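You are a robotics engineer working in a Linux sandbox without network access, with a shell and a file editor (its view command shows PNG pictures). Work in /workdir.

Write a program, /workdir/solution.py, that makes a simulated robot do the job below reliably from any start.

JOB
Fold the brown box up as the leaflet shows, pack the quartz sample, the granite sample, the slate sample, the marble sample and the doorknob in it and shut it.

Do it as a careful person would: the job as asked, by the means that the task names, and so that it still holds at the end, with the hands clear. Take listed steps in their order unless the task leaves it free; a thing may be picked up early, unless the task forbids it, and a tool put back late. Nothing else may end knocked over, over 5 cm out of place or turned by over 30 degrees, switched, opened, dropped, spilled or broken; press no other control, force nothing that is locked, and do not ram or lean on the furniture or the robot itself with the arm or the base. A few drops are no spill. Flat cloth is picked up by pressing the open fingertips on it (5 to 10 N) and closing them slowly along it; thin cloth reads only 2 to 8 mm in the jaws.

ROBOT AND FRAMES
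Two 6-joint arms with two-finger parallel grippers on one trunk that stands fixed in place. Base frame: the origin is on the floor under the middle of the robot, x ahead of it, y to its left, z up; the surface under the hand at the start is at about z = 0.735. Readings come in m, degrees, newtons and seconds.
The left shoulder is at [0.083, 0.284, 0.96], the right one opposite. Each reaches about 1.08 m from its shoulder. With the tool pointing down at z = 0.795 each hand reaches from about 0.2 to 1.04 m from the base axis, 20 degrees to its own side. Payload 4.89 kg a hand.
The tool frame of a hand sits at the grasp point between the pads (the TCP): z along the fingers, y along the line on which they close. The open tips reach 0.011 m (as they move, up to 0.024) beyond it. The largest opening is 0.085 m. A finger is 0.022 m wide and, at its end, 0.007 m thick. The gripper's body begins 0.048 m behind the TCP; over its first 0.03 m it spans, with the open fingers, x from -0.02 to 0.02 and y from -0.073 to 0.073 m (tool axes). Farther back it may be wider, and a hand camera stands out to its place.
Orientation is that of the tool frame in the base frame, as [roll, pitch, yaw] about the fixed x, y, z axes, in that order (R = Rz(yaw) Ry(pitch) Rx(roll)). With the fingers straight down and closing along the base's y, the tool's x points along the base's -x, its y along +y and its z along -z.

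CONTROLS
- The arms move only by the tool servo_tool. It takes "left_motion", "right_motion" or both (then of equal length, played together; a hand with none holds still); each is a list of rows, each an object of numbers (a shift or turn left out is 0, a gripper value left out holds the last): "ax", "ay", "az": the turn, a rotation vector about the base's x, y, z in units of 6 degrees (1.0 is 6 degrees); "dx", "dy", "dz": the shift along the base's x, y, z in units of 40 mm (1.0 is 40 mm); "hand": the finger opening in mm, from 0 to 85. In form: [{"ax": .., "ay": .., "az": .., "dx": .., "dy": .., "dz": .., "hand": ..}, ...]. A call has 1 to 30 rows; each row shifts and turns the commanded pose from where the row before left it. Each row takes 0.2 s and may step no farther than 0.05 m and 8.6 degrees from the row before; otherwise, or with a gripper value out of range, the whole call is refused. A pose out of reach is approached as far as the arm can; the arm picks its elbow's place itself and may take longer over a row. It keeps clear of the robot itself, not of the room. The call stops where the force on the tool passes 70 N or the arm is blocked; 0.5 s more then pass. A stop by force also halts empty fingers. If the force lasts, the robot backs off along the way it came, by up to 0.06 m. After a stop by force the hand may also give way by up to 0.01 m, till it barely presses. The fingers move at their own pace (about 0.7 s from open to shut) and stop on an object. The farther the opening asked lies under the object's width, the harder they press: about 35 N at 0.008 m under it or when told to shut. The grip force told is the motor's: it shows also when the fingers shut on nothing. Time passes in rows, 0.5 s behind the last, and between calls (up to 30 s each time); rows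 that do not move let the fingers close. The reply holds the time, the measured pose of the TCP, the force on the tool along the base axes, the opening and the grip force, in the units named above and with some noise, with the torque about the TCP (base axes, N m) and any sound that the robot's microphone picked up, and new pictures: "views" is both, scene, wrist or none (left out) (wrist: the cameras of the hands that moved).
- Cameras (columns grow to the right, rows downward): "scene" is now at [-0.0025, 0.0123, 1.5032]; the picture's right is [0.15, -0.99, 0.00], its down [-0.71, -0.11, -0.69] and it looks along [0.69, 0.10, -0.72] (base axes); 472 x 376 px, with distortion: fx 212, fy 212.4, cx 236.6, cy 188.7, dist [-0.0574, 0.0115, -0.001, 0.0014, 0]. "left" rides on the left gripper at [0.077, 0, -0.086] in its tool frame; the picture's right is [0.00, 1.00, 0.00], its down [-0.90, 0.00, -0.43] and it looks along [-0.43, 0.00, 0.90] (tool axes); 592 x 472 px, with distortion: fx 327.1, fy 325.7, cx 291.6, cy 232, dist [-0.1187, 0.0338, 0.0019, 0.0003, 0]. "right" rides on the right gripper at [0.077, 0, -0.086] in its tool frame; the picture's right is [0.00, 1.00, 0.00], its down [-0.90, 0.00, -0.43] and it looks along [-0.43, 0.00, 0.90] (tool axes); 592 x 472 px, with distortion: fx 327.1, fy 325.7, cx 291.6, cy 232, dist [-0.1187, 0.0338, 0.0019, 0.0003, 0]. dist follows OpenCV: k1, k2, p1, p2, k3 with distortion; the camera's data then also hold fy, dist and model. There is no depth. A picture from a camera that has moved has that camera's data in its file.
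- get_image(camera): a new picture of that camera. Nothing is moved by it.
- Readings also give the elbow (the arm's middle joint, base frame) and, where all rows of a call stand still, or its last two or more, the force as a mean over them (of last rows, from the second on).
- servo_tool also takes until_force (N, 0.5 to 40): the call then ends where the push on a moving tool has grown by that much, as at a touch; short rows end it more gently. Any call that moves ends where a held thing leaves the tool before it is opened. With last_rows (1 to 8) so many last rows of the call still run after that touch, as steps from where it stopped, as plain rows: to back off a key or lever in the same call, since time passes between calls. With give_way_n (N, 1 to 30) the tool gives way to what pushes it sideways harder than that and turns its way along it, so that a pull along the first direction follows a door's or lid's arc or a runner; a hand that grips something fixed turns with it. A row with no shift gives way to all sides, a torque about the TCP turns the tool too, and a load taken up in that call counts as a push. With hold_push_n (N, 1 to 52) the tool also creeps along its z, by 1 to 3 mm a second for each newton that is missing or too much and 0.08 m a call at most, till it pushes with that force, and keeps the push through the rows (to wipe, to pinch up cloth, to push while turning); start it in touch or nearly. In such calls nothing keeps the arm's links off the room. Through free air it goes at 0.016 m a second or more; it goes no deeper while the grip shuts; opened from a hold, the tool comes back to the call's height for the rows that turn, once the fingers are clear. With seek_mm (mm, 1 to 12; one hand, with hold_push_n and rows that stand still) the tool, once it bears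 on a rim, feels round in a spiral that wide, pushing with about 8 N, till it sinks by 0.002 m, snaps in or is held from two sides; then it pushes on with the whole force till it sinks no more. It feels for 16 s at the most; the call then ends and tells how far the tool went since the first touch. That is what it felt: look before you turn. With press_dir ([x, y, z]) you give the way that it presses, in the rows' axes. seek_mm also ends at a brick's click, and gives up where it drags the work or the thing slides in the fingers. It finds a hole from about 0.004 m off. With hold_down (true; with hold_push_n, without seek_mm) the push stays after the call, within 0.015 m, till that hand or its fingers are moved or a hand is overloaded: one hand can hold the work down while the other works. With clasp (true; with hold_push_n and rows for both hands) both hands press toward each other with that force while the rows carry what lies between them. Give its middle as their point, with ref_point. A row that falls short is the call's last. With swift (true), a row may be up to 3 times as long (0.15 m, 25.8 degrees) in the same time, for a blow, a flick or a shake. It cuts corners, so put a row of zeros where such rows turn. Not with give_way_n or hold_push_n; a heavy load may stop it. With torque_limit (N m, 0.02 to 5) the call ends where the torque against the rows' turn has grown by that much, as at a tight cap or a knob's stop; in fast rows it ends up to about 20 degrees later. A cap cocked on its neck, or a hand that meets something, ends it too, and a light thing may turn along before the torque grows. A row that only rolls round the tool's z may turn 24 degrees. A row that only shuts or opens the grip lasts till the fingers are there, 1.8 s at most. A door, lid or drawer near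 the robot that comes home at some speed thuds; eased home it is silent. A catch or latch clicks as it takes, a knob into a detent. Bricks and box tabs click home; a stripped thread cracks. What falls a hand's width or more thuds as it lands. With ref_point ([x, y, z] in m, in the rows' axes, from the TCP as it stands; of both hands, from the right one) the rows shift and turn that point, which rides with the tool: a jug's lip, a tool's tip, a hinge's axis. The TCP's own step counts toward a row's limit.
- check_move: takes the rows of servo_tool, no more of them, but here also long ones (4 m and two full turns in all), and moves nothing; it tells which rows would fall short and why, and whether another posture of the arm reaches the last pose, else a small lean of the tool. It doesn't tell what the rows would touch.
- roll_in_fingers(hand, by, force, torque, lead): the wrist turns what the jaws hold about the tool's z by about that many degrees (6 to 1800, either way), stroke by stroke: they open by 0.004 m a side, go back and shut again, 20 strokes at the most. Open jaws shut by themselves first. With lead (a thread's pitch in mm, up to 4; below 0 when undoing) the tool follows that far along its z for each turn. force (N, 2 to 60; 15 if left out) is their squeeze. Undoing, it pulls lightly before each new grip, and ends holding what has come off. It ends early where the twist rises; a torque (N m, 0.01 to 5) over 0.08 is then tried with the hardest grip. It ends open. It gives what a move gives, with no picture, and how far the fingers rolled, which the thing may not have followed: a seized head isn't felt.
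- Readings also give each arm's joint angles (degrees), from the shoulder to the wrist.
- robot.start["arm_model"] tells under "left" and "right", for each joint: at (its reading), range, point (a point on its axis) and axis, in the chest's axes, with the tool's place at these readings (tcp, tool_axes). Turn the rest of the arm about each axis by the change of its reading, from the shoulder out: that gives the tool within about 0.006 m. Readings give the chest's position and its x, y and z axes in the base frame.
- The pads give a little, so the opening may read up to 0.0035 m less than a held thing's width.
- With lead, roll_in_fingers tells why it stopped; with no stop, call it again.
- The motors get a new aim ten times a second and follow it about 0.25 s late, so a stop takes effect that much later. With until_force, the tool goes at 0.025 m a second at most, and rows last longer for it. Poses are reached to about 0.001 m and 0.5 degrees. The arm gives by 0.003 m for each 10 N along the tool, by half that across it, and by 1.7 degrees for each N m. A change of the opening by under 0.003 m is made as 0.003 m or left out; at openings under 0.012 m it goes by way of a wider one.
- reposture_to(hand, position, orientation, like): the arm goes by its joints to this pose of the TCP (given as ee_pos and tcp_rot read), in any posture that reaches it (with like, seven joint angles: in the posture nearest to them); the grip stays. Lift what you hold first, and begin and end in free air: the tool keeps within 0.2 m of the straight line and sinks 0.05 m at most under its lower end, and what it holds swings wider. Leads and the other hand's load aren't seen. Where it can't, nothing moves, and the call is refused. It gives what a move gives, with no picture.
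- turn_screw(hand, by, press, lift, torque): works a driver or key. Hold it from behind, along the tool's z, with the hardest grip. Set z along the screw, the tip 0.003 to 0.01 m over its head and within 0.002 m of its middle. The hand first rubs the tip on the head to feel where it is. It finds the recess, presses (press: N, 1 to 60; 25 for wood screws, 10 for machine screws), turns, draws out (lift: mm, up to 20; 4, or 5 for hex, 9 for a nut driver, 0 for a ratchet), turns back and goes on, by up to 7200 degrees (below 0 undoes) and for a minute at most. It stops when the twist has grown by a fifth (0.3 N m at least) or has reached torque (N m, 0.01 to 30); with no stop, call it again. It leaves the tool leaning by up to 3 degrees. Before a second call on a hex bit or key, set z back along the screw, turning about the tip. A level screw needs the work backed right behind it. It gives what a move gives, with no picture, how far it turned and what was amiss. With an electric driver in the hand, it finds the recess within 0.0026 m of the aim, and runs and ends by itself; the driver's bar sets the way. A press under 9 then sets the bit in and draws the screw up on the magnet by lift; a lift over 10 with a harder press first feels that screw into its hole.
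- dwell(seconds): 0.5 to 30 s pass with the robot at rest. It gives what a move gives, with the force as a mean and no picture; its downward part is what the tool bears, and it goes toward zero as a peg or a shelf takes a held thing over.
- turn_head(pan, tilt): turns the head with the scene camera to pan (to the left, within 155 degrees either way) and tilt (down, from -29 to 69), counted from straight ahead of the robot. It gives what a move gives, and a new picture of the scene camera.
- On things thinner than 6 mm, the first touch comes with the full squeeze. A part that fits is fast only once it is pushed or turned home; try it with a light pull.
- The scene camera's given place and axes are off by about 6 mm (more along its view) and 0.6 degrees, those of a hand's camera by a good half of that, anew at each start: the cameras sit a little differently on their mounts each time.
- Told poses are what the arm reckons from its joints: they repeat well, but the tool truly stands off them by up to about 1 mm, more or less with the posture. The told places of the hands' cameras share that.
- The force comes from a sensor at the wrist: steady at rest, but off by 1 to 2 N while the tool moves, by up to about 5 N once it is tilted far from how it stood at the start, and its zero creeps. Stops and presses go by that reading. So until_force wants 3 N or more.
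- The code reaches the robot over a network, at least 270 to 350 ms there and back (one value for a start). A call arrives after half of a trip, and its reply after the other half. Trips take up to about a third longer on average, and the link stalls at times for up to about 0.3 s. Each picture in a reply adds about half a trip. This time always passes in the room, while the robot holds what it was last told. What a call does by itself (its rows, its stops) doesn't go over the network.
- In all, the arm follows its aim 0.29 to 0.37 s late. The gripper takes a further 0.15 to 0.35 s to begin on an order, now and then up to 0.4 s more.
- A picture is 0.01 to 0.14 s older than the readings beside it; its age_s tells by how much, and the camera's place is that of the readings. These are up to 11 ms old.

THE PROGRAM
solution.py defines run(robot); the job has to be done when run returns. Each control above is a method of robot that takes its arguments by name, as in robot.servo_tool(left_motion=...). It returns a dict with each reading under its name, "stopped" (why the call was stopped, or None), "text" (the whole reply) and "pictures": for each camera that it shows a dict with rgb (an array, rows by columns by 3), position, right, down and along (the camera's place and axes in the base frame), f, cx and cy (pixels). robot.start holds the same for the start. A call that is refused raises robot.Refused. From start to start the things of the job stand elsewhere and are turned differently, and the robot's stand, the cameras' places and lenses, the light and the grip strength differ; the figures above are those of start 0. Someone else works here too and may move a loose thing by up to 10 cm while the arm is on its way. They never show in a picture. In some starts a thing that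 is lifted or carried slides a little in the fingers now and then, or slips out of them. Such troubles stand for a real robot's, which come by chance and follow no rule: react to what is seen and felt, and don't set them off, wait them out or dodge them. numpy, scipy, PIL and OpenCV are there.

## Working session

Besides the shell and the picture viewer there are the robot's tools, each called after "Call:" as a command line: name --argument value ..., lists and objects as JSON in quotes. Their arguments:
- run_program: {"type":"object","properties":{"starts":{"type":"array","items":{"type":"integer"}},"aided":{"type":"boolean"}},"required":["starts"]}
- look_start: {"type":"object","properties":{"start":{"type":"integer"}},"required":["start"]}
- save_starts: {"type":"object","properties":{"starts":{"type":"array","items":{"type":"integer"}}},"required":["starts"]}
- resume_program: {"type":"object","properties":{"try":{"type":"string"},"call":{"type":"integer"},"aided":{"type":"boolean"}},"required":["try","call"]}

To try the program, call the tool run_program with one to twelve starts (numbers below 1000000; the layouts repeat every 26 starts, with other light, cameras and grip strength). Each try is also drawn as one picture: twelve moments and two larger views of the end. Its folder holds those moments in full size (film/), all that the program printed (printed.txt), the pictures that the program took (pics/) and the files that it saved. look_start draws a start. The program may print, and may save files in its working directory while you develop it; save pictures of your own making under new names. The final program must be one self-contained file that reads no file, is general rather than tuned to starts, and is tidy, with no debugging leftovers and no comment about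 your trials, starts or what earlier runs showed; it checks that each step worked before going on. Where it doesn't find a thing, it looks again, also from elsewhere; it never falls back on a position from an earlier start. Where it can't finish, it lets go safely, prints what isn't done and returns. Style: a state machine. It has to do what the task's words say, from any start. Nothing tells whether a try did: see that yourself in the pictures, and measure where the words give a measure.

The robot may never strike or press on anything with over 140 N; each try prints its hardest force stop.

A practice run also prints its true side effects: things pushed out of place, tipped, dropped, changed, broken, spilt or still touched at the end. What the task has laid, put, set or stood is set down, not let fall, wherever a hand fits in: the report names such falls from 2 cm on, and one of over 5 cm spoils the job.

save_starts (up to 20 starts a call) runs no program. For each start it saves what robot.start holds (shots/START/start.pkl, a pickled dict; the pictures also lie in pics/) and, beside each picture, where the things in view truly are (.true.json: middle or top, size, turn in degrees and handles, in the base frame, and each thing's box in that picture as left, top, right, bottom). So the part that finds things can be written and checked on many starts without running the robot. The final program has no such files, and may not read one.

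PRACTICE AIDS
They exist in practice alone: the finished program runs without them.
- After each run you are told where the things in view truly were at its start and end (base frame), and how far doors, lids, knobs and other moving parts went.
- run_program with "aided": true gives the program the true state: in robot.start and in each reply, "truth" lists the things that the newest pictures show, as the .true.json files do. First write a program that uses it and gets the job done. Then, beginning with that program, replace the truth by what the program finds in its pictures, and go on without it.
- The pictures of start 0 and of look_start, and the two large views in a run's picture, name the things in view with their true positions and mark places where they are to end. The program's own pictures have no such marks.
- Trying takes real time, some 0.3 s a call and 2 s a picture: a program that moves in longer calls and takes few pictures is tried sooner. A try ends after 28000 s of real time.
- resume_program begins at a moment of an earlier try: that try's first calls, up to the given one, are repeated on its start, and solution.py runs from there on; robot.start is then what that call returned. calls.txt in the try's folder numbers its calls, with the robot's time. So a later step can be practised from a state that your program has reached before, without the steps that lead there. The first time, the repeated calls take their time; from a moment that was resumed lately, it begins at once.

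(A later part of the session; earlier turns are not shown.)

```bash
cd /workdir; sed -n 300,560p dev/src/e_job.py; cat dev/shim.py dev/build.py dev/tr.sh dev/logs.py
```

```text
        return 'raise_front' if min(self.angles[name] for name in SIDES) > 87.5 - 1.5 * tries else 'square_sides'

    def raise_front(self):
        with self.attempt():
            if not self.is_placed(3) or self.hands.frame.to_base(LIFT_SPOT)[0] > self.eyes.edge - 5:
                self.drag_box(0)
            else:
                self.hold_base()
                raise_front_wall(self.hands, 85)
                self.angles.update({'front wall': 41, 'wall top': 3, 'inner wall': 1})
        self.look('right', OVER_FRONT, *SIDES, *FRONT_EARS, 'front wall')
        return 'roll_front' if self.angles['front wall'] > 34 else 'raise_front'

    def roll_front(self):
        doubled = False
        with self.attempt():
            self.hold_base()
            doubled = 7.5 < roll_front_wall(self.hands) < 11
        if doubled:
            self.angles.update({'front wall': 90, 'wall top': 81, 'inner wall': 98},
                               **dict.fromkeys(SIDES + FRONT_EARS, 90))
            self.look('right', OVER_FRONT, 'front wall')
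        else:
            self.look('right', OVER_FRONT, *SIDES, *FRONT_EARS, 'front wall', 'wall top', 'inner wall')
        return 'lock_front' if doubled and self.angles['front wall'] > 84 else 'roll_front'

    def lock_front(self):
        """Each of the inner wall's two tabs clicks as it drops into its slot."""
        heard = self.hands.heard
        with self.attempt():
            self.hold_base()
            for u in (ROLL_U, 40, -40):
                if heard.count('click') < 2:
                    press_front_wall(self.hands, u, 1 + 3 * self.visits['lock_front'])
        self.look('right', OVER_FRONT, 'front wall')
        if self.angles['front wall'] < 84:
            heard.clear()
            return 'roll_front'
        return 'shift_box' if heard.count('click') >= 2 or self.visits['lock_front'] > 2 else 'lock_front'

    def shift_box(self):
        """Draws the box toward the things by its front wall, so that the right hand can reach the lid."""
        hands = self.hands
        if self.visits['shift_box'] == 1:
            self.find_things(list(THINGS), self.goal_y - 284)
            self.goal_y = min(self.goal_y, max(thing.frame.y for thing in self.things.values()) + 155)
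        pinch = Pose(vec(ROLL_U, WALL_V, 15), DOWN, 30)
        with self.attempt():
            hands.go('right', at_height(pinch, 80), at_height(pinch, 60))
            if not hands.go('right', pinch, touch=8):
                raise Setback('the fingers came down on something')
            hands.go('right', pinch._replace(opening=0), rest=6)
            self.let_go(100)
            hands.frame = self.eyes.frame = self.goal
            hands.go('right', pinch._replace(opening=0), step=12, rest=2)
            hands.go('right', pinch, rest=5)
            hands.rise('right', 90)
        self.let_go(100)
        self.look('left', OVER_BACK, *BACK_EARS)
        return 'fold_back_ears' if self.is_placed(1.5) else 'shift_box'

    def hold_tray(self):
        self.hold('right', Pose(vec(0, 5, 8), leaning(22)))

    def fold_back_ears(self):
        """Folds one ear for each visit."""
        with self.attempt():
            for ear in [name for name in BACK_EARS if self.angles[name] < 84][:1]:
                self.hold_tray()
                self.fold_ear(ear, 174, 92)
        self.look('left', OVER_BACK, *BACK_EARS)
        if not self.is_placed(3):
            self.let_go(100)
            return 'shift_box'
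        return 'raise_back' if min(self.angles[name] for name in BACK_EARS) >= 84 else 'fold_back_ears'

    def raise_back(self):
        with self.attempt():
            self.hold_tray()
            raise_back_wall(self.hands, 97)
            self.hands.rise('left', 150)
            self.angles['back wall'] = 34
        self.look('left', shifted(OVER_LID, v=30, z=50), 'back wall')
        return 'hold_lid' if self.angles['back wall'] > 22 else 'raise_back'

    def hold_lid(self):
        """The right hand presses the lid down on the table; the light tray rocks up behind it."""
        hands, axes = self.hands, leaning(35, 10)
        with self.attempt():
            self.let_go(110)
            hands.move(left=[LEFT_ASIDE], right=[Pose(vec(0, 120, 190), axes)])
            hands.go('right', Pose(vec(0, 175, 140), axes))
            hands.go('right', Pose(vec(0, 190, 60), axes), Pose(vec(0, 190, 10), axes), step=15)
            hands.hold_down('right')
            self.holder = 'right'
        if not self.bears('right'):
            self.look('right', OVER_TRAY, 'back wall')
            return 'hold_lid'
        self.angles['back wall'] = 0
        return self.check_lid()

    def check_lid(self, *names):
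        """Looks at the lid that the right hand holds down and tells what it still needs."""
        if not self.bears('right'):
            self.holder = None
            self.back_off()
            self.look('right', OVER_TRAY, 'back wall')
            return 'hold_lid'
        self.hands.rise('left', 110)
        self.look('left', OVER_LID, *names, panels=LID)
        if min(self.angles[name] for name in WINGS) < 88:
            return 'fold_wings'
        return 'fold_flap' if self.angles['flap'] < 56 else 'free_lid'

    def fold_wings(self):
        """Folds one wing for each visit."""
        hands = self.hands
        name = next(name for name in WINGS if self.angles[name] < 88)
        crease, seconds = crease_of(name), 5 if name in self.bent_to else 2
        with self.attempt():
            hands.go('left', Pose(vec(0, 260, 110) + 110 * crease.out, leaning(yaw=-90), 40))
            if name == 'near wing':
                start = np.clip(self.angles[name] - 15, 0, 50)
                bend_over(hands, crease, reach_of(name), start, 178, seconds, lean=22, opening=40, pinch=4)
            else:
                self.fold_off_table(name, crease, 178, seconds, lean=12, bite=10)
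            self.angles[name], self.bent_to[name] = 98, 178
        return self.check_lid(name)

    def fold_flap(self):
        """The flap is left short of square: pressing on the inner wall, it is what keeps the lid shut."""
        with self.attempt():
            self.fold_off_table('flap', crease_of('flap'), self.next_bend('flap', 130, 66, 150), 0, lean=12, bite=10)
        return self.check_lid('flap')

    def free_lid(self):
        hands, pose = self.hands, self.hands.pose('right')
        with self.attempt():
            hands.go('left', LEFT_ASIDE)
            self.holder = None
            hands.settle('right', shifted(pose, v=-10, z=50), shifted(pose, v=-60, z=130), step=20)
        self.angles['back wall'] = 30
        return 'pack'

    # ---- packing

    def pack(self):
        """Looks into the box and fills the first place that is still free."""
        inside = self.eyes.contents(self.look('right', OVER_TRAY, 'back wall'))
        if len(inside) == len(THINGS):
            return 'swing_lid'
        left_out = [name for name in THINGS if not any(self.lies_at(thing, name) for thing in inside)]
        solid = THINGS[left_out[0]][0]
        alike = [name for name in left_out if THINGS[name][0] is solid]
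        strays = [thing for thing in inside
                  if thing.solid is solid and not any(self.lies_at(thing, name) for name in THINGS)]
        if not strays and alike[0] not in self.things:
            self.find_things(alike, self.eyes.frame.y - 190)
        thing = strays[0] if strays else self.things.pop(next(name for name in alike if name in self.things))
        with self.attempt():
            self.pick(thing)
            self.put(solid, *PLACES[alike[0]])
        return 'pack'

    def lies_at(self, thing, name):
        u, v, _ = self.eyes.frame.from_base(vec(thing.frame.x, thing.frame.y, 0))
        square = thing.solid is KNOB or abs(wrapped(thing.frame.yaw - self.eyes.frame.yaw, 180)) < 15
        return thing.solid is THINGS[name][0] and square and np.abs(vec(u, v) - PLACES[name]).max() < 9

    @staticmethod
    def grip_pose(solid, u, v, floor, yaw, opening):
        axes = leaning(back=18 if solid is KNOB else 10, yaw=yaw)
        return Pose(vec(u, v, floor + 6) + 7 * axes[:, 2] * (1, 1, 0), axes, opening)

    def pick(self, thing):
        hands, solid = self.hands, thing.solid

        def grip():
            u, v, _ = hands.frame.from_base(vec(thing.frame.x, thing.frame.y, 0))
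            yaw = 0 if solid is KNOB else wrapped(thing.frame.yaw - hands.frame.yaw, 180)
            return self.grip_pose(solid, u, v, thing.floor, yaw, solid.width + 18)

        above = grip()._replace(tip=grip().tip - 105 * grip().axes[:, 2])
        thing = self.eyes.closer(self.view('right', above), thing)
        if thing is None:
            raise Setback('the thing is no longer where it was')
        hands.go('right', shifted(grip(), z=28))
        if not hands.go('right', grip(), touch=6) and hands.pose('right').tip[2] > thing.floor + 11:
            raise Setback('the fingers came down on something')
        if abs(hands.grip('right', solid.width - 10) - solid.width) > 4:
            hands.grip('right', solid.width + 18)
            raise Setback('the thing is not in the grip')

    def set_down(self, pose, lowest):
        """Lowers the held thing until it touches; returns where the hand then is."""
        self.hands.go('right', at_height(pose, lowest), step=3, touch=4)
        return self.hands.pose('right')

    def put(self, solid, u, v):
        hands, width = self.hands, solid.width
        start = hands.pose('right')
        goal = self.grip_pose(solid, u, max(v, LOWEST_V), CARD, 90 if solid is KNOB else 0, start.opening)
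        path = [at_height(start, 66)]
        if start.tip[1] < -135:
            path = [at_height(start, 42), goal._replace(tip=vec((start.tip[0] + u) / 2, -135, 66))]
        hands.go('right', *path, at_height(goal, 66), shifted(goal, z=13), step=20, carrying=True)
        if hands.opening('right') < width - 5:
            hands.grip('right', width + 8)
            raise Setback('the thing slipped out of the fingers')
        hands.go('right', self.set_down(goal, 3)._replace(opening=width + 8), rest=4)
        if v < LOWEST_V:
            hands.go('right', at_height(hands.pose('right'), 17), rest=1)
            hands.grip('right', width - 10)
            lifted = shifted(hands.pose('right'), z=3)
            moved = shifted(lifted, v=v - LOWEST_V)
            hands.go('right', lifted, moved, step=6)
            hands.go('right', self.set_down(moved, 12)._replace(opening=width + 6), rest=4)
        hands.go('right', at_height(hands.pose('right'), 85), step=20)

    # ---- shutting

    def swing_lid(self):
        aside = Pose(vec(15, -170, 200), leaning(25))
        with self.attempt():
            self.hands.go('right', aside)
            swing_lid_over(self.hands, self.angles['back wall'])
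            self.angles.update({'back wall': 51, 'lid': 34})
        self.look('right', aside, 'back wall', 'lid')
        return 'shut_lid' if self.angles['back wall'] + self.angles['lid'] > 65 else 'swing_lid'

    def lid_is_shut(self):
        self.angles.update({'back wall': 88, 'lid': 92, 'flap': 87})
        self.look('right', OVER_TRAY, 'lid')
        return self.angles['back wall'] + self.angles['lid'] > 175

    def shut_lid(self):
        with self.attempt():
            tuck_lid(self.hands)
            press_lid(self.hands)
        self.hands.go('left', Pose(vec(0, 260, 170), leaning(-15), 70))
        return 'slide_back' if self.lid_is_shut() else 'shut_lid'

    def slide_back(self):
        """Pushes the shut box by its near side until it stands wholly on the table."""
        hands = self.hands
        push = Pose(vec(-78 - FINGER_HALF_WIDTH, 0, 16), leaning(back=15), 85)
        travel = self.eyes.edge + 90 - hands.frame.x
        with self.attempt():
            hands.go('right', shifted(push, u=-20, z=70), shifted(push, u=-20))
            hands.go('right', shifted(push, u=travel), step=8)
            hands.go('right', shifted(push, u=travel - 20), shifted(push, u=travel - 20, z=70))
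            hands.frame = self.eyes.frame = hands.frame._replace(x=hands.frame.x + travel)
        if not self.lid_is_shut():
            return 'shut_lid'
        return 'done' if hands.frame.x > self.eyes.edge + 77 else 'slide_back'


def run(robot):
    Job(robot).run()


# ================= DEV SHIM (never in the final program) =================
import pickle, io, copy, time
from PIL import Image
TRUE_NAME = {'near side': 'left side', 'far side': 'right side', 'near front ear': 'left front ear', 'far front ear': 'right front ear',
             'near back ear': 'left back ear', 'far back ear': 'right back ear', 'near wing': 'left lid wing', 'far wing': 'right lid wing',
             'flap': 'lid flap', **{k: k for k in ('front wall', 'wall top', 'inner wall', 'back wall', 'lid')}}
SHORT = dict(zip(TRUE_NAME, 'ns fs nfe ffe nbe fbe nw fw fl F T I B lid'.split()))
PIVOT = {'back wall': (0, 81.6), 'front wall': (0, -81.6), 'near side': (-76.5, 0), 'far side': (76.5, 0), 'lid': (0, 129.7), 'flap': (0, 282.8),
         'near wing': (-72, 206.4), 'far wing': (72, 206.4)}
class D: truth = {}; new = {}; ang = {}; state = ''; n = 0; job = None; trace = None; log = None; last = None
def note(reply):
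    if 'truth' in reply:
        D.new = {t['name']: t for t in reply['truth']}; D.truth.update(D.new)
        for k, v in TRUE_NAME.items():
            if 'brown box ' + v in D.new: D.ang[k] = D.new['brown box ' + v]['now']
def true_frame(lid_only=False):
    A, B = [], []
    for k, p in PIVOT.items():
        t = D.new.get('brown box ' + TRUE_NAME[k])
        on_lid = k in ('lid', 'flap', 'near wing', 'far wing')
        if t is None or (lid_only and not on_lid and k != 'back wall'): continue
        if not lid_only and on_lid and (abs(D.ang.get('back wall', 0)) > 2 or abs(D.ang.get('lid', 0)) > 2): continue
        A.append(p); B.append(np.array(t['pivot'][:2]) * 1000)
    if not lid_only and 'brown box' in D.new: A.append((0, 0)); B.append(np.array(D.new['brown box']['centre'][:2]) * 1000)
    if len(A) < 2: return None
    A, B = np.array(A, float), np.array(B); a, b = A - A.mean(0), B - B.mean(0)
    yaw = np.degrees(np.arctan2((a[:, 0] * b[:, 1] - a[:, 1] * b[:, 0]).sum(), (a * b).sum()))
    c = B.mean(0) - turned(Z, yaw)[:2, :2] @ A.mean(0)
    return Frame(c[0], c[1], yaw)
def angs(names=None): return ' '.join(f"{SHORT[k]}={D.new['brown box ' + v]['now']:.0f}" for k, v in TRUE_NAME.items() if 'brown box ' + v in D.new and (k in names if names else abs(D.new['brown box ' + v]['now']) > 3))
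def tr(*a):
    if D.trace is None: D.trace = open('trace.txt', 'w')
    print(*a, file=D.trace, flush=True)
def rec(kind, views, **k):
    if FAKE: return
    if D.log is None: D.log = open('log.pkl', 'wb')
    pickle.dump(dict(kind=kind, state=D.state, n=D.n, views=[v.raw for v in views], truth=D.new, all_truth=dict(D.truth), ang=dict(D.ang), **k), D.log); D.log.flush()
_call = Hands.call
def call(self, control, **a):
    r = _call(self, control, **a); D.n += 1; note(r); D.last = r
    extra = [l.replace('the held thing left the tool; the commanded pose is now the measured one','LEFT')[:200] for l in r['text'].split('\n') if l and not l.startswith(('clock', 'left_', 'right_', 'chest', 'head', 'truth', 'pictures', 'left joints', 'right joints'))]
    hs = [h for h in HANDS if h + '_motion' in a]; f = true_frame()
    with np.printoptions(suppress=True, precision=1):
        tr(f"#{D.n} t{r['clock']:.0f} {D.state} {control[:5]}", *[f"{h[0].upper()}{self.frame.from_base(self.tcp(h)[0] + finger_reach(self.opening(h)) * self.tcp(h)[1][:, 2])} f{self.force(h)} w{self.opening(h):.1f}{'g' * int(self.grips(h))}" for h in hs],
           '|', angs(), '' if f is None else f"b{self.frame.from_base(vec(f.x, f.y, TABLE_Z))[:2]} {f.yaw - self.frame.yaw:.1f}", *extra)
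    return r
Hands.call = call
def picture(self, hand):
    r = self.robot.get_image(camera=hand); D.n += 1; note(r); D.pic = r['pictures'][hand]
    tr(f'#{D.n} picture {hand} |', angs())
    return D.pic
Hands.picture = picture
_view = View.__init__
def view_init(self, hand, picture, opening, mount):
    if FAKE: return
    _view(self, hand, picture, opening, mount); r = D.job.hands.reply
    p = dict(picture); b = io.BytesIO(); Image.fromarray(p['rgb']).save(b, 'PNG', compress_level=1); p['rgb'] = b.getvalue()
    self.raw = dict(hand=hand, picture=p, reply={k: v for k, v in r.items() if k not in ('pictures', 'truth', 'text', 'arm_model')}, truth=D.new)
View.__init__ = view_init
def plain(x):
    if isinstance(x, Thing): return dict(solid=x.solid.width, frame=tuple(map(float, x.frame)), floor=x.floor, fit=float(x.fit), look=list(map(float, x.look)))
    if isinstance(x, dict): return {k: plain(v) for k, v in x.items()}
    if isinstance(x, list): return [plain(v) for v in x]
    if isinstance(x, View): return None
    return x
def show(t, name=''):
    c = [(np.hypot(*(1000 * np.array(v['centre'][:2]) - t.frame[:2])), k) for k, v in D.truth.items() if k in THINGS]
    err = f"{min(c)[1][:3]}{np.array(t.frame[:2]) - 1000 * np.array(D.truth[min(c)[1]]['centre'][:2])}" if c else ''
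    return f"{name[:3]}:{np.array(t.frame)} z{t.floor:.0f} f{t.fit:.2f} {err};"
RealEyes = Eyes
def spy(kind):
    def f(self, *a):
        pre = dict(frame=self.frame and tuple(self.frame), angles=dict(self.angles), edge=self.edge, mounts=copy.deepcopy(self.mounts)); t0 = time.process_time()
        out = getattr(RealEyes, kind)(self, *a)
        if FAKE: return out
        tf = true_frame(kind == 'track' and a[2] is LID); views = a[0] if kind == 'calibrate' else [a[0]]
        rec(kind, views, pre=pre, args=[tuple(x) if isinstance(x, (dict, tuple)) and not isinstance(x, Thing) else plain(x) for x in a[1:]], frame=self.frame and tuple(self.frame), angles=dict(self.angles), true_frame=tf and tuple(tf), out=plain(out), fit=self.fit)
        with np.printoptions(suppress=True, precision=1):
            if kind == 'things': txt = ' '.join(show(t, k) for k, t in out.items())
            elif kind == 'contents': txt = ' '.join(f"{self.frame.from_base(vec(*t.frame[:2], 0))[:2]} {wrapped(t.frame.yaw - self.frame.yaw, 180):.0f} f{t.fit:.2f};" for t in out)
            elif kind == 'closer': txt = out and show(out)
            elif kind == 'find_edge': txt = f'{out} {self.edge}'
            elif kind == 'cloth_on_blank': txt = out
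            else:
                tru = lambda k: f"{D.new['brown box ' + TRUE_NAME[k]]['now']:.0f}" if 'brown box ' + TRUE_NAME[k] in D.new else '?'
                txt = f"{out} f{self.fit:.2f} {self.frame and np.array(self.frame)} err{tf and self.frame and np.array(self.frame) - tf} " + (' '.join(f'{SHORT[k]} {self.angles[k]:.0f}/{tru(k)}' for k in a[1]) if kind == 'track' else '')
            tr('   EYES', kind, txt, f'cpu {time.process_time() - t0:.1f}')
        return out
    return f
Eyes = type('Eyes', (RealEyes,), {k: spy(k) for k in ('find_blank', 'find_edge', 'cloth_on_blank', 'calibrate', 'track', 'things', 'contents', 'closer')})
class Stop(BaseException): pass
_print = print
def print(*a, **k):
    _print(*a, **k)
    if 'file' not in k and not FAKE: tr('PRINT', *a)
def wrap(name):
    f = getattr(Job, name)
    def g(self):
        D.state = name
        if name == STOP_AT: raise Stop
        if not FAKE:
            e = self.eyes
            tr(f'== {name} n={D.n} SNAP', repr(dict(state=name, holder=self.holder, edge=e.edge and float(e.edge), goal_y=self.goal_y and float(self.goal_y), cloth=None if self.cloth is None else list(map(float, self.cloth)), frame=tuple(map(float, self.hands.frame)),
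               angles={k: round(float(v), 1) for k, v in e.angles.items()}, things=plain(self.things), bent_to={k: float(v) for k, v in self.bent_to.items()}, visits=dict(self.visits), heard=self.hands.heard,
               told={k: float(v) for k, v in self.hands.told_opening.items()}, mounts={k: list(map(float, v)) for k, v in e.mounts.items()})))
        nxt = f(self)
        if VERBOSE: print(f"#{D.n} {name}->{nxt} t{self.hands.reply['clock']:.0f}", angs())
        return nxt
    setattr(Job, name, g)
for _n in Job.STEPS: wrap(_n)
USUAL = dict(pack=6, place_blank=2, fold_front_ears=2, fold_back_ears=2, fold_wings=2)
def run(robot):
    note(robot.start)
    job = D.job = Job(robot)
    if SNAP:
        job.state = SNAP['state']; D.n = SNAP.get('n', 0); job.holder = SNAP['holder']; job.eyes.edge = SNAP['edge']; job.goal_y = SNAP['goal_y']; job.cloth = SNAP['cloth']; job.hands.frame = job.eyes.frame = Frame(*SNAP['frame']); job.eyes.angles.update(SNAP['angles'])
        job.things = {k: Thing(THINGS[k][0], Frame(*v['frame']), v['floor'], v['fit'], np.array(v['look'])) for k, v in SNAP['things'].items()}; job.bent_to = SNAP['bent_to']; job.visits.update(SNAP['visits']); job.visits[job.state] -= 1
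        job.hands.told_opening.update(SNAP['told']); job.hands.heard += SNAP['heard']; job.eyes.mounts = {k: np.array(v) for k, v in SNAP['mounts'].items()}
    job.STEPS = {k: k for k in Job.STEPS}
    try: job.run()
    except Stop: pass
    print('END', f"t{job.hands.reply['clock']:.0f}", f'n{D.n}', angs(), {k: v for k, v in job.visits.items() if v > USUAL.get(k, 1)})
"""build.py [final] [truth=0/1] [stop=state] [verbose=1] [snap=RUN:n] [out=path]"""
import sys,glob,json,re,ast
o=dict(a.split('=',1) if '=' in a else (a,'1') for a in sys.argv[1:])
src=''.join(open(f).read() for f in sorted(glob.glob('/workdir/dev/src/*.py')))
if 'final' not in o:
    snap=None
    if 'snap' in o:
        r,n=o['snap'].split(':')
        for l in open(glob.glob(f'/workdir/runs/{r}*/trace.txt')[0]):
            if l.startswith('==') and f' n={n} ' in l: snap=eval(l.split('SNAP',1)[1]); snap['n']=int(n)
        assert snap
    src+=f"\n\nFAKE={int(o.get('fake',0))}; STOP_AT={o.get('stop')!r}; VERBOSE={int(o.get('verbose',0))}; SNAP={snap!r}\n"+open('/workdir/dev/shim.py').read()
    if 'extra' in o: src+='\n'+open(o['extra']).read()
open(o.get('out','/workdir/solution.py'),'w').write(src)
#!/bin/bash
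# tr.sh RUN from to  : trace lines of calls from..to
grep -v "SNAP" /workdir/runs/$1*/trace.txt | awk -v a=$2 -v b=$3 '/^#/{n=substr($1,2)+0} n>=a&&n<=b' | sed 's/ servo / /; s/array//g; s/  */ /g; s/\[ /[/g' | cut -c1-${4:-170}
import pickle,io,glob,numpy as np,cv2
from PIL import Image
def records(run):
    f=open(glob.glob(f'/workdir/runs/{run}/log.pkl')[0],'rb'); out=[]
    while True:
        try: r=pickle.load(f)
        except Exception: break
        for v in r['views']:
            v['picture']=dict(v['picture'],rgb=np.array(Image.open(io.BytesIO(v['picture']['rgb']))))
        r['run']=run; out.append(r)
    return out
def montage(ims,cols,path='/workdir/dev/t.png',scale=1):
    ims=[cv2.resize(i,None,fx=scale,fy=scale,interpolation=cv2.INTER_AREA if scale<1 else cv2.INTER_CUBIC) if scale!=1 else i for i in ims]
    ims+=[np.zeros_like(ims[0])]*(-len(ims)%cols)
    Image.fromarray(np.vstack([np.hstack(ims[i:i+cols]) for i in range(0,len(ims),cols)])).save(path)
def label(im,t):
    im=im.copy(); cv2.putText(im,t,(5,20),0,.6,(255,255,0),2); return im
```

```bash
cd /workdir; python3 dev/build.py && python3 -c "import ast;ast.parse(open('solution.py').read())"
```

```text
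(no output)
```

Call:
run_program --starts '[0,12,21,14]' --aided true

```text
start 0: the program ran to its end; ended at 122 s after 47 calls; force stops 0; side effects: none; picture: runs/032_start0/film.png
truly, at the start (base frame, m): brown box middle [0.674, 0.248, 0.736], turned -3.0 degrees; quartz sample middle [0.67, -0.091, 0.753], turned -90.0 degrees; brown box inside top [0.674, 0.25, 0.738], turned -3.0 degrees; granite sample middle [0.67, -0.023, 0.753], turned -90.0 degrees; slate sample middle [0.756, -0.091, 0.753], turned -90.0 degrees; marble sample middle [0.756, -0.023, 0.753], turned -90.0 degrees; doorknob middle [0.832, -0.057, 0.754], turned -90.0 degrees; brown box back wall middle [0.68, 0.354, 0.736], turned to -0.0 degrees (shut 90.0, open 0.0); brown box left back ear middle [0.58, 0.359, 0.736], turned to 0.0 degrees (shut 90.0, open 0.0); brown box lid middle [0.687, 0.454, 0.736], turned to 0.0 degrees (shut 90.0, open 0.0); brown box left lid wing middle [0.596, 0.463, 0.736], turned to 0.0 degrees (shut 90.0, open 0.0); brown box right back ear middle [0.781, 0.347, 0.736], turned to 0.0 degrees (shut 90.0, open 0.0); brown box right lid wing middle [0.777, 0.452, 0.736], turned to 0.0 degrees (shut 90.0, open 0.0); brown box left side middle [0.574, 0.254, 0.736], turned to -0.0 degrees (shut 90.0, open 0.0); brown box lid flap middle [0.692, 0.55, 0.736], turned to 0.0 degrees (shut 90.0, open 0.0); blue swatch board middle [0.75, -0.057, 0.739], turned -90.0 degrees
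truly, at the end (base frame, m): brown box middle [0.601, 0.223, 0.737], turned -1.0 degrees; quartz sample middle [0.67, -0.091, 0.753], turned -90.0 degrees; brown box inside top [0.601, 0.225, 0.738], turned -1.0 degrees; granite sample middle [0.67, -0.023, 0.753], turned -90.0 degrees; slate sample middle [0.756, -0.091, 0.753], turned -90.0 degrees; marble sample middle [0.756, -0.023, 0.753], turned -90.0 degrees; doorknob middle [0.832, -0.057, 0.754], turned -90.0 degrees; blue swatch board middle [0.75, -0.057, 0.739], turned -90.0 degrees; brown box back wall middle [0.604, 0.329, 0.737], turned to -0.0 degrees (shut 90.0, open 0.0); brown box inner wall middle [0.597, 0.063, 0.737], turned to 0.0 degrees (shut 90.0, open 0.0); brown box left back ear middle [0.503, 0.331, 0.737], turned to 0.0 degrees (shut 90.0, open 0.0); brown box right back ear middle [0.704, 0.326, 0.737], turned to 0.0 degrees (shut 90.0, open 0.0); brown box wall top middle [0.598, 0.09, 0.737], turned to 0.1 degrees (shut 90.0, open 0.0); brown box left side middle [0.5, 0.226, 0.737], turned to 0.0 degrees (shut 90.0, open 0.0); brown box right side middle [0.702, 0.22, 0.737], turned to 0.0 degrees (shut 90.0, open 0.0); brown box lid middle [0.606, 0.429, 0.736], turned to 0.0 degrees (shut 90.0, open 0.0)
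truly, parts that move: brown box back wall turns from 90 (shut) to 0 (open) degrees: -0 at the start, -0 to -0 on the way, -0 at the end; brown box left back ear turns from 90 (shut) to 0 (open) degrees: 0 at the start, 0 to 0 on the way, 0 at the end; brown box lid turns from 90 (shut) to 0 (open) degrees: 0 at the start, 0 to 0 on the way, 0 at the end; brown box left lid wing turns from 90 (shut) to 0 (open) degrees: 0 at the start, 0 to 0 on the way, 0 at the end; brown box right back ear turns from 90 (shut) to 0 (open) degrees: 0 at the start, 0 to 0 on the way, 0 at the end; brown box right lid wing turns from 90 (shut) to 0 (open) degrees: 0 at the start, 0 to 0 on the way, 0 at the end; brown box left side turns from 90 (shut) to 0 (open) degrees: -0 at the start, -0 to -0 on the way, 0 at the end; brown box lid flap turns from 90 (shut) to 0 (open) degrees: 0 at the start, 0 to 0 on the way, 0 at the end
Could not survey: it does not come right.
Not done: survey; free_blank; place_blank; calibrate; fold_far_side; fold_near_side; fold_front_ears; square_sides; raise_front; roll_front; lock_front; shift_box; fold_back_ears; raise_back; hold_lid; fold_wings; fold_flap; free_lid; pack; swing_lid; shut_lid; slide_back.
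END t122 n47  {'survey': 6, 'place_blank': 6}

start 12: the program ran to its end; ended at 734 s after 292 calls; force stops 0; side effects: none; picture: runs/032_start12/film.png
truly, at the start (base frame, m): brown box middle [0.737, 0.175, 0.736], turned 16.0 degrees; quartz sample middle [0.652, -0.204, 0.753], turned -83.0 degrees; brown box inside top [0.736, 0.176, 0.738], turned 16.0 degrees; granite sample middle [0.644, -0.136, 0.753], turned -83.0 degrees; slate sample middle [0.738, -0.194, 0.753], turned -83.0 degrees; marble sample middle [0.73, -0.127, 0.753], turned -83.0 degrees; doorknob middle [0.809, -0.152, 0.754], turned -83.0 degrees; brown box left side middle [0.64, 0.147, 0.736], turned to -0.0 degrees (shut 90.0, open 0.0); brown box left back ear middle [0.611, 0.249, 0.736], turned to 0.0 degrees (shut 90.0, open 0.0); brown box back wall middle [0.708, 0.276, 0.736], turned to -0.0 degrees (shut 90.0, open 0.0); brown box right side middle [0.833, 0.202, 0.736], turned to -0.0 degrees (shut 90.0, open 0.0); brown box right back ear middle [0.805, 0.303, 0.736], turned to 0.0 degrees (shut 90.0, open 0.0); brown box left lid wing middle [0.592, 0.351, 0.736], turned to 0.0 degrees (shut 90.0, open 0.0); brown box lid middle [0.68, 0.373, 0.736], turned to 0.0 degrees (shut 90.0, open 0.0); brown box front wall middle [0.765, 0.073, 0.736], turned to -0.0 degrees (shut 90.0, open 0.0); brown box left front ear middle [0.669, 0.044, 0.736], turned to -0.0 degrees (shut 90.0, open 0.0)
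truly, at the end (base frame, m): brown box middle [0.638, 0.026, 0.736], turned 0.0 degrees; brown box inside top [0.638, 0.028, 0.738], turned 0.0 degrees; slate sample middle [0.605, 0.043, 0.748], turned -90.0 degrees; marble sample middle [0.67, 0.043, 0.748], turned -90.0 degrees; doorknob middle [0.638, 0.082, 0.749], turned 7.0 degrees; brown box lid middle [0.638, 0.033, 0.783], turned to 93.4 degrees (shut 90.0, open 0.0); brown box wall top middle [0.638, -0.052, 0.785], turned to 82.2 degrees (shut 90.0, open 0.0); brown box lid flap middle [0.638, -0.044, 0.763], turned to 86.3 degrees (shut 90.0, open 0.0); brown box inner wall middle [0.638, -0.048, 0.762], turned to 96.9 degrees (shut 90.0, open 0.0); brown box right lid wing middle [0.709, 0.03, 0.765], turned to 94.5 degrees (shut 90.0, open 0.0); brown box front wall middle [0.638, -0.056, 0.761], turned to 89.5 degrees (shut 90.0, open 0.0); brown box right side middle [0.715, 0.026, 0.761], turned to 90.0 degrees (shut 90.0, open 0.0); brown box left lid wing middle [0.569, 0.031, 0.765], turned to 98.8 degrees (shut 90.0, open 0.0); brown box left side middle [0.562, 0.027, 0.761], turned to 89.9 degrees (shut 90.0, open 0.0); brown box right back ear middle [0.688, 0.105, 0.76], turned to 89.4 degrees (shut 90.0, open 0.0); brown box back wall middle [0.639, 0.109, 0.761], turned to 87.5 degrees (shut 90.0, open 0.0)
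truly, parts that move: brown box left side turns from 90 (shut) to 0 (open) degrees: -0 at the start, -0 to 150.8 on the way, 89.9 at the end; brown box left back ear turns from 90 (shut) to 0 (open) degrees: 0 at the start, -45.2 to 172 on the way, 89.4 at the end; brown box back wall turns from 90 (shut) to 0 (open) degrees: -0 at the start, -0.1 to 90.5 on the way, 87.5 at the end; brown box right side turns from 90 (shut) to 0 (open) degrees: -0 at the start, -0 to 157 on the way, 90 at the end; brown box right back ear turns from 90 (shut) to 0 (open) degrees: 0 at the start, -66.4 to 172 on the way, 89.4 at the end; brown box left lid wing turns from 90 (shut) to 0 (open) degrees: 0 at the start, 0 to 172 on the way, 98.8 at the end; brown box lid turns from 90 (shut) to 0 (open) degrees: 0 at the start, -1 to 93.4 on the way, 93.4 at the end; brown box front wall turns from 90 (shut) to 0 (open) degrees: -0 at the start, -0 to 90.8 on the way, 89.5 at the end
The box is folded, packed and shut.
END t733 n292 fs=90 nfe=90 ffe=90 fw=94 fl=86 F=90 T=82 I=97 lid=93 {'place_blank': 3, 'raise_front': 2, 'roll_front': 2}

start 21: the program did not end by itself; ended at 85 s after 40 calls; force stops 0; side effects: none; picture: runs/032_start21/film.png
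truly, at the start (base frame, m): brown box middle [0.855, 0.173, 0.736], turned 5.0 degrees; quartz sample middle [0.808, -0.163, 0.753], turned -84.0 degrees; brown box inside top [0.855, 0.175, 0.738], turned 5.0 degrees; granite sample middle [0.801, -0.096, 0.753], turned -84.0 degrees; slate sample middle [0.894, -0.154, 0.753], turned -84.0 degrees; marble sample middle [0.886, -0.086, 0.753], turned -84.0 degrees; doorknob middle [0.965, -0.111, 0.754], turned -84.0 degrees; brown box left lid wing middle [0.745, 0.373, 0.736], turned to 0.0 degrees (shut 90.0, open 0.0); brown box left back ear middle [0.745, 0.268, 0.736], turned to 0.0 degrees (shut 90.0, open 0.0); brown box lid middle [0.835, 0.378, 0.736], turned to 0.0 degrees (shut 90.0, open 0.0); brown box back wall middle [0.845, 0.278, 0.736], turned to -0.0 degrees (shut 90.0, open 0.0); brown box left side middle [0.754, 0.163, 0.736], turned to -0.0 degrees (shut 90.0, open 0.0); brown box lid flap middle [0.826, 0.474, 0.736], turned to 0.0 degrees (shut 90.0, open 0.0); blue swatch board middle [0.884, -0.12, 0.739], turned -84.0 degrees; brown box right lid wing middle [0.925, 0.39, 0.736], turned to 0.0 degrees (shut 90.0, open 0.0); brown box right back ear middle [0.945, 0.287, 0.736], turned to 0.0 degrees (shut 90.0, open 0.0)
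truly, at the end (base frame, m): brown box middle [0.751, 0.165, 0.737], turned 0.0 degrees; quartz sample middle [0.808, -0.163, 0.753], turned -84.0 degrees; brown box inside top [0.751, 0.167, 0.738], turned 0.0 degrees; granite sample middle [0.801, -0.096, 0.753], turned -84.0 degrees; slate sample middle [0.894, -0.154, 0.753], turned -84.0 degrees; marble sample middle [0.886, -0.086, 0.753], turned -84.0 degrees; doorknob middle [0.965, -0.111, 0.754], turned -84.0 degrees; blue swatch board middle [0.884, -0.12, 0.739], turned -84.0 degrees; brown box inner wall middle [0.752, 0.005, 0.737], turned to 0.0 degrees (shut 90.0, open 0.0); brown box wall top middle [0.752, 0.032, 0.737], turned to 0.1 degrees (shut 90.0, open 0.0); brown box front wall middle [0.752, 0.059, 0.736], turned to -0.0 degrees (shut 90.0, open 0.0); brown box right front ear middle [0.852, 0.058, 0.737], turned to 0.0 degrees (shut 90.0, open 0.0); brown box left front ear middle [0.651, 0.057, 0.737], turned to 0.0 degrees (shut 90.0, open 0.0); brown box left back ear middle [0.65, 0.27, 0.737], turned to 0.0 degrees (shut 90.0, open 0.0); brown box back wall middle [0.751, 0.271, 0.737], turned to -0.0 degrees (shut 90.0, open 0.0); brown box left side middle [0.651, 0.164, 0.737], turned to 0.0 degrees (shut 90.0, open 0.0)
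truly, parts that move: brown box left lid wing turns from 90 (shut) to 0 (open) degrees: 0 at the start, 0 to 0 on the way, 0 at the end; brown box left back ear turns from 90 (shut) to 0 (open) degrees: 0 at the start, 0 to 0 on the way, 0 at the end; brown box lid turns from 90 (shut) to 0 (open) degrees: 0 at the start, 0 to 0 on the way, 0 at the end; brown box back wall turns from 90 (shut) to 0 (open) degrees: -0 at the start, -0 to -0 on the way, -0 at the end; brown box left side turns from 90 (shut) to 0 (open) degrees: -0 at the start, -0 to -0 on the way, 0 at the end; brown box lid flap turns from 90 (shut) to 0 (open) degrees: 0 at the start, 0 to 0 on the way, 0 at the end; brown box right lid wing turns from 90 (shut) to 0 (open) degrees: 0 at the start, 0 to 0 on the way, 0 at the end; brown box right back ear turns from 90 (shut) to 0 (open) degrees: 0 at the start, 0 to 0 on the way, 0 at the end

start 14: the program ran to its end; ended at 198 s after 75 calls; force stops 0; side effects: none; picture: runs/032_start14/film.png
truly, at the start (base frame, m): brown box middle [0.827, 0.178, 0.736], turned -8.0 degrees; quartz sample middle [0.813, -0.15, 0.753], turned -90.0 degrees; brown box inside top [0.827, 0.179, 0.738], turned -8.0 degrees; granite sample middle [0.813, -0.082, 0.753], turned -90.0 degrees; slate sample middle [0.899, -0.15, 0.753], turned -90.0 degrees; marble sample middle [0.899, -0.082, 0.753], turned -90.0 degrees; doorknob middle [0.975, -0.117, 0.754], turned -90.0 degrees; brown box left side middle [0.727, 0.191, 0.736], turned to -0.0 degrees (shut 90.0, open 0.0); brown box left front ear middle [0.713, 0.084, 0.736], turned to -0.0 degrees (shut 90.0, open 0.0); brown box left back ear middle [0.741, 0.295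, 0.736], turned to 0.0 degrees (shut 90.0, open 0.0); brown box front wall middle [0.813, 0.073, 0.736], turned to -0.0 degrees (shut 90.0, open 0.0); brown box wall top middle [0.81, 0.046, 0.736], turned to -0.0 degrees (shut 90.0, open 0.0); brown box left lid wing middle [0.765, 0.397, 0.736], turned to 0.0 degrees (shut 90.0, open 0.0); brown box inner wall middle [0.806, 0.019, 0.736], turned to 0.0 degrees (shut 90.0, open 0.0); brown box back wall middle [0.841, 0.282, 0.736], turned to -0.0 degrees (shut 90.0, open 0.0); brown box lid middle [0.854, 0.382, 0.736], turned to 0.0 degrees (shut 90.0, open 0.0)
truly, at the end (base frame, m): brown box middle [0.752, 0.158, 0.737], turned -2.0 degrees; quartz sample middle [0.813, -0.15, 0.753], turned -90.0 degrees; brown box inside top [0.752, 0.159, 0.738], turned -2.0 degrees; granite sample middle [0.813, -0.082, 0.753], turned -90.0 degrees; slate sample middle [0.899, -0.15, 0.753], turned -90.0 degrees; marble sample middle [0.899, -0.082, 0.753], turned -90.0 degrees; doorknob middle [0.975, -0.117, 0.754], turned -90.0 degrees; blue swatch board middle [0.893, -0.116, 0.739], turned -90.0 degrees; brown box back wall middle [0.755, 0.264, 0.737], turned to -0.0 degrees (shut 90.0, open 0.0); brown box inner wall middle [0.746, -0.002, 0.737], turned to -0.0 degrees (shut 90.0, open 0.0); brown box right back ear middle [0.856, 0.259, 0.737], turned to 0.0 degrees (shut 90.0, open 0.0); brown box left back ear middle [0.655, 0.266, 0.737], turned to 0.0 degrees (shut 90.0, open 0.0); brown box wall top middle [0.747, 0.025, 0.737], turned to 0.1 degrees (shut 90.0, open 0.0); brown box right side middle [0.852, 0.154, 0.737], turned to 0.0 degrees (shut 90.0, open 0.0); brown box left side middle [0.651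, 0.161, 0.737], turned to 0.0 degrees (shut 90.0, open 0.0); brown box lid middle [0.759, 0.364, 0.736], turned to 0.0 degrees (shut 90.0, open 0.0)
truly, parts that move: brown box left side turns from 90 (shut) to 0 (open) degrees: -0 at the start, -0 to -0 on the way, 0 at the end; brown box left front ear turns from 90 (shut) to 0 (open) degrees: -0 at the start, -0 to -0 on the way, 0 at the end; brown box left back ear turns from 90 (shut) to 0 (open) degrees: 0 at the start, 0 to 0 on the way, 0 at the end; brown box front wall turns from 90 (shut) to 0 (open) degrees: -0 at the start, -0 to -0 on the way, -0 at the end; brown box wall top turns from 90 (shut) to 0 (open) degrees: -0 at the start, -0 to 0.1 on the way, 0.1 at the end; brown box left lid wing turns from 90 (shut) to 0 (open) degrees: 0 at the start, 0 to 0 on the way, 0 at the end; brown box inner wall turns from 90 (shut) to 0 (open) degrees: 0 at the start, 0 to 0 on the way, -0 at the end; brown box back wall turns from 90 (shut) to 0 (open) degrees: -0 at the start, -0 to -0 on the way, -0 at the end
Could not survey: it does not come right.
Not done: survey; free_blank; place_blank; calibrate; fold_far_side; fold_near_side; fold_front_ears; square_sides; raise_front; roll_front; lock_front; shift_box; fold_back_ears; raise_back; hold_lid; fold_wings; fold_flap; free_lid; pack; swing_lid; shut_lid; slide_back.
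END t198 n75  {'survey': 6, 'place_blank': 6}
```

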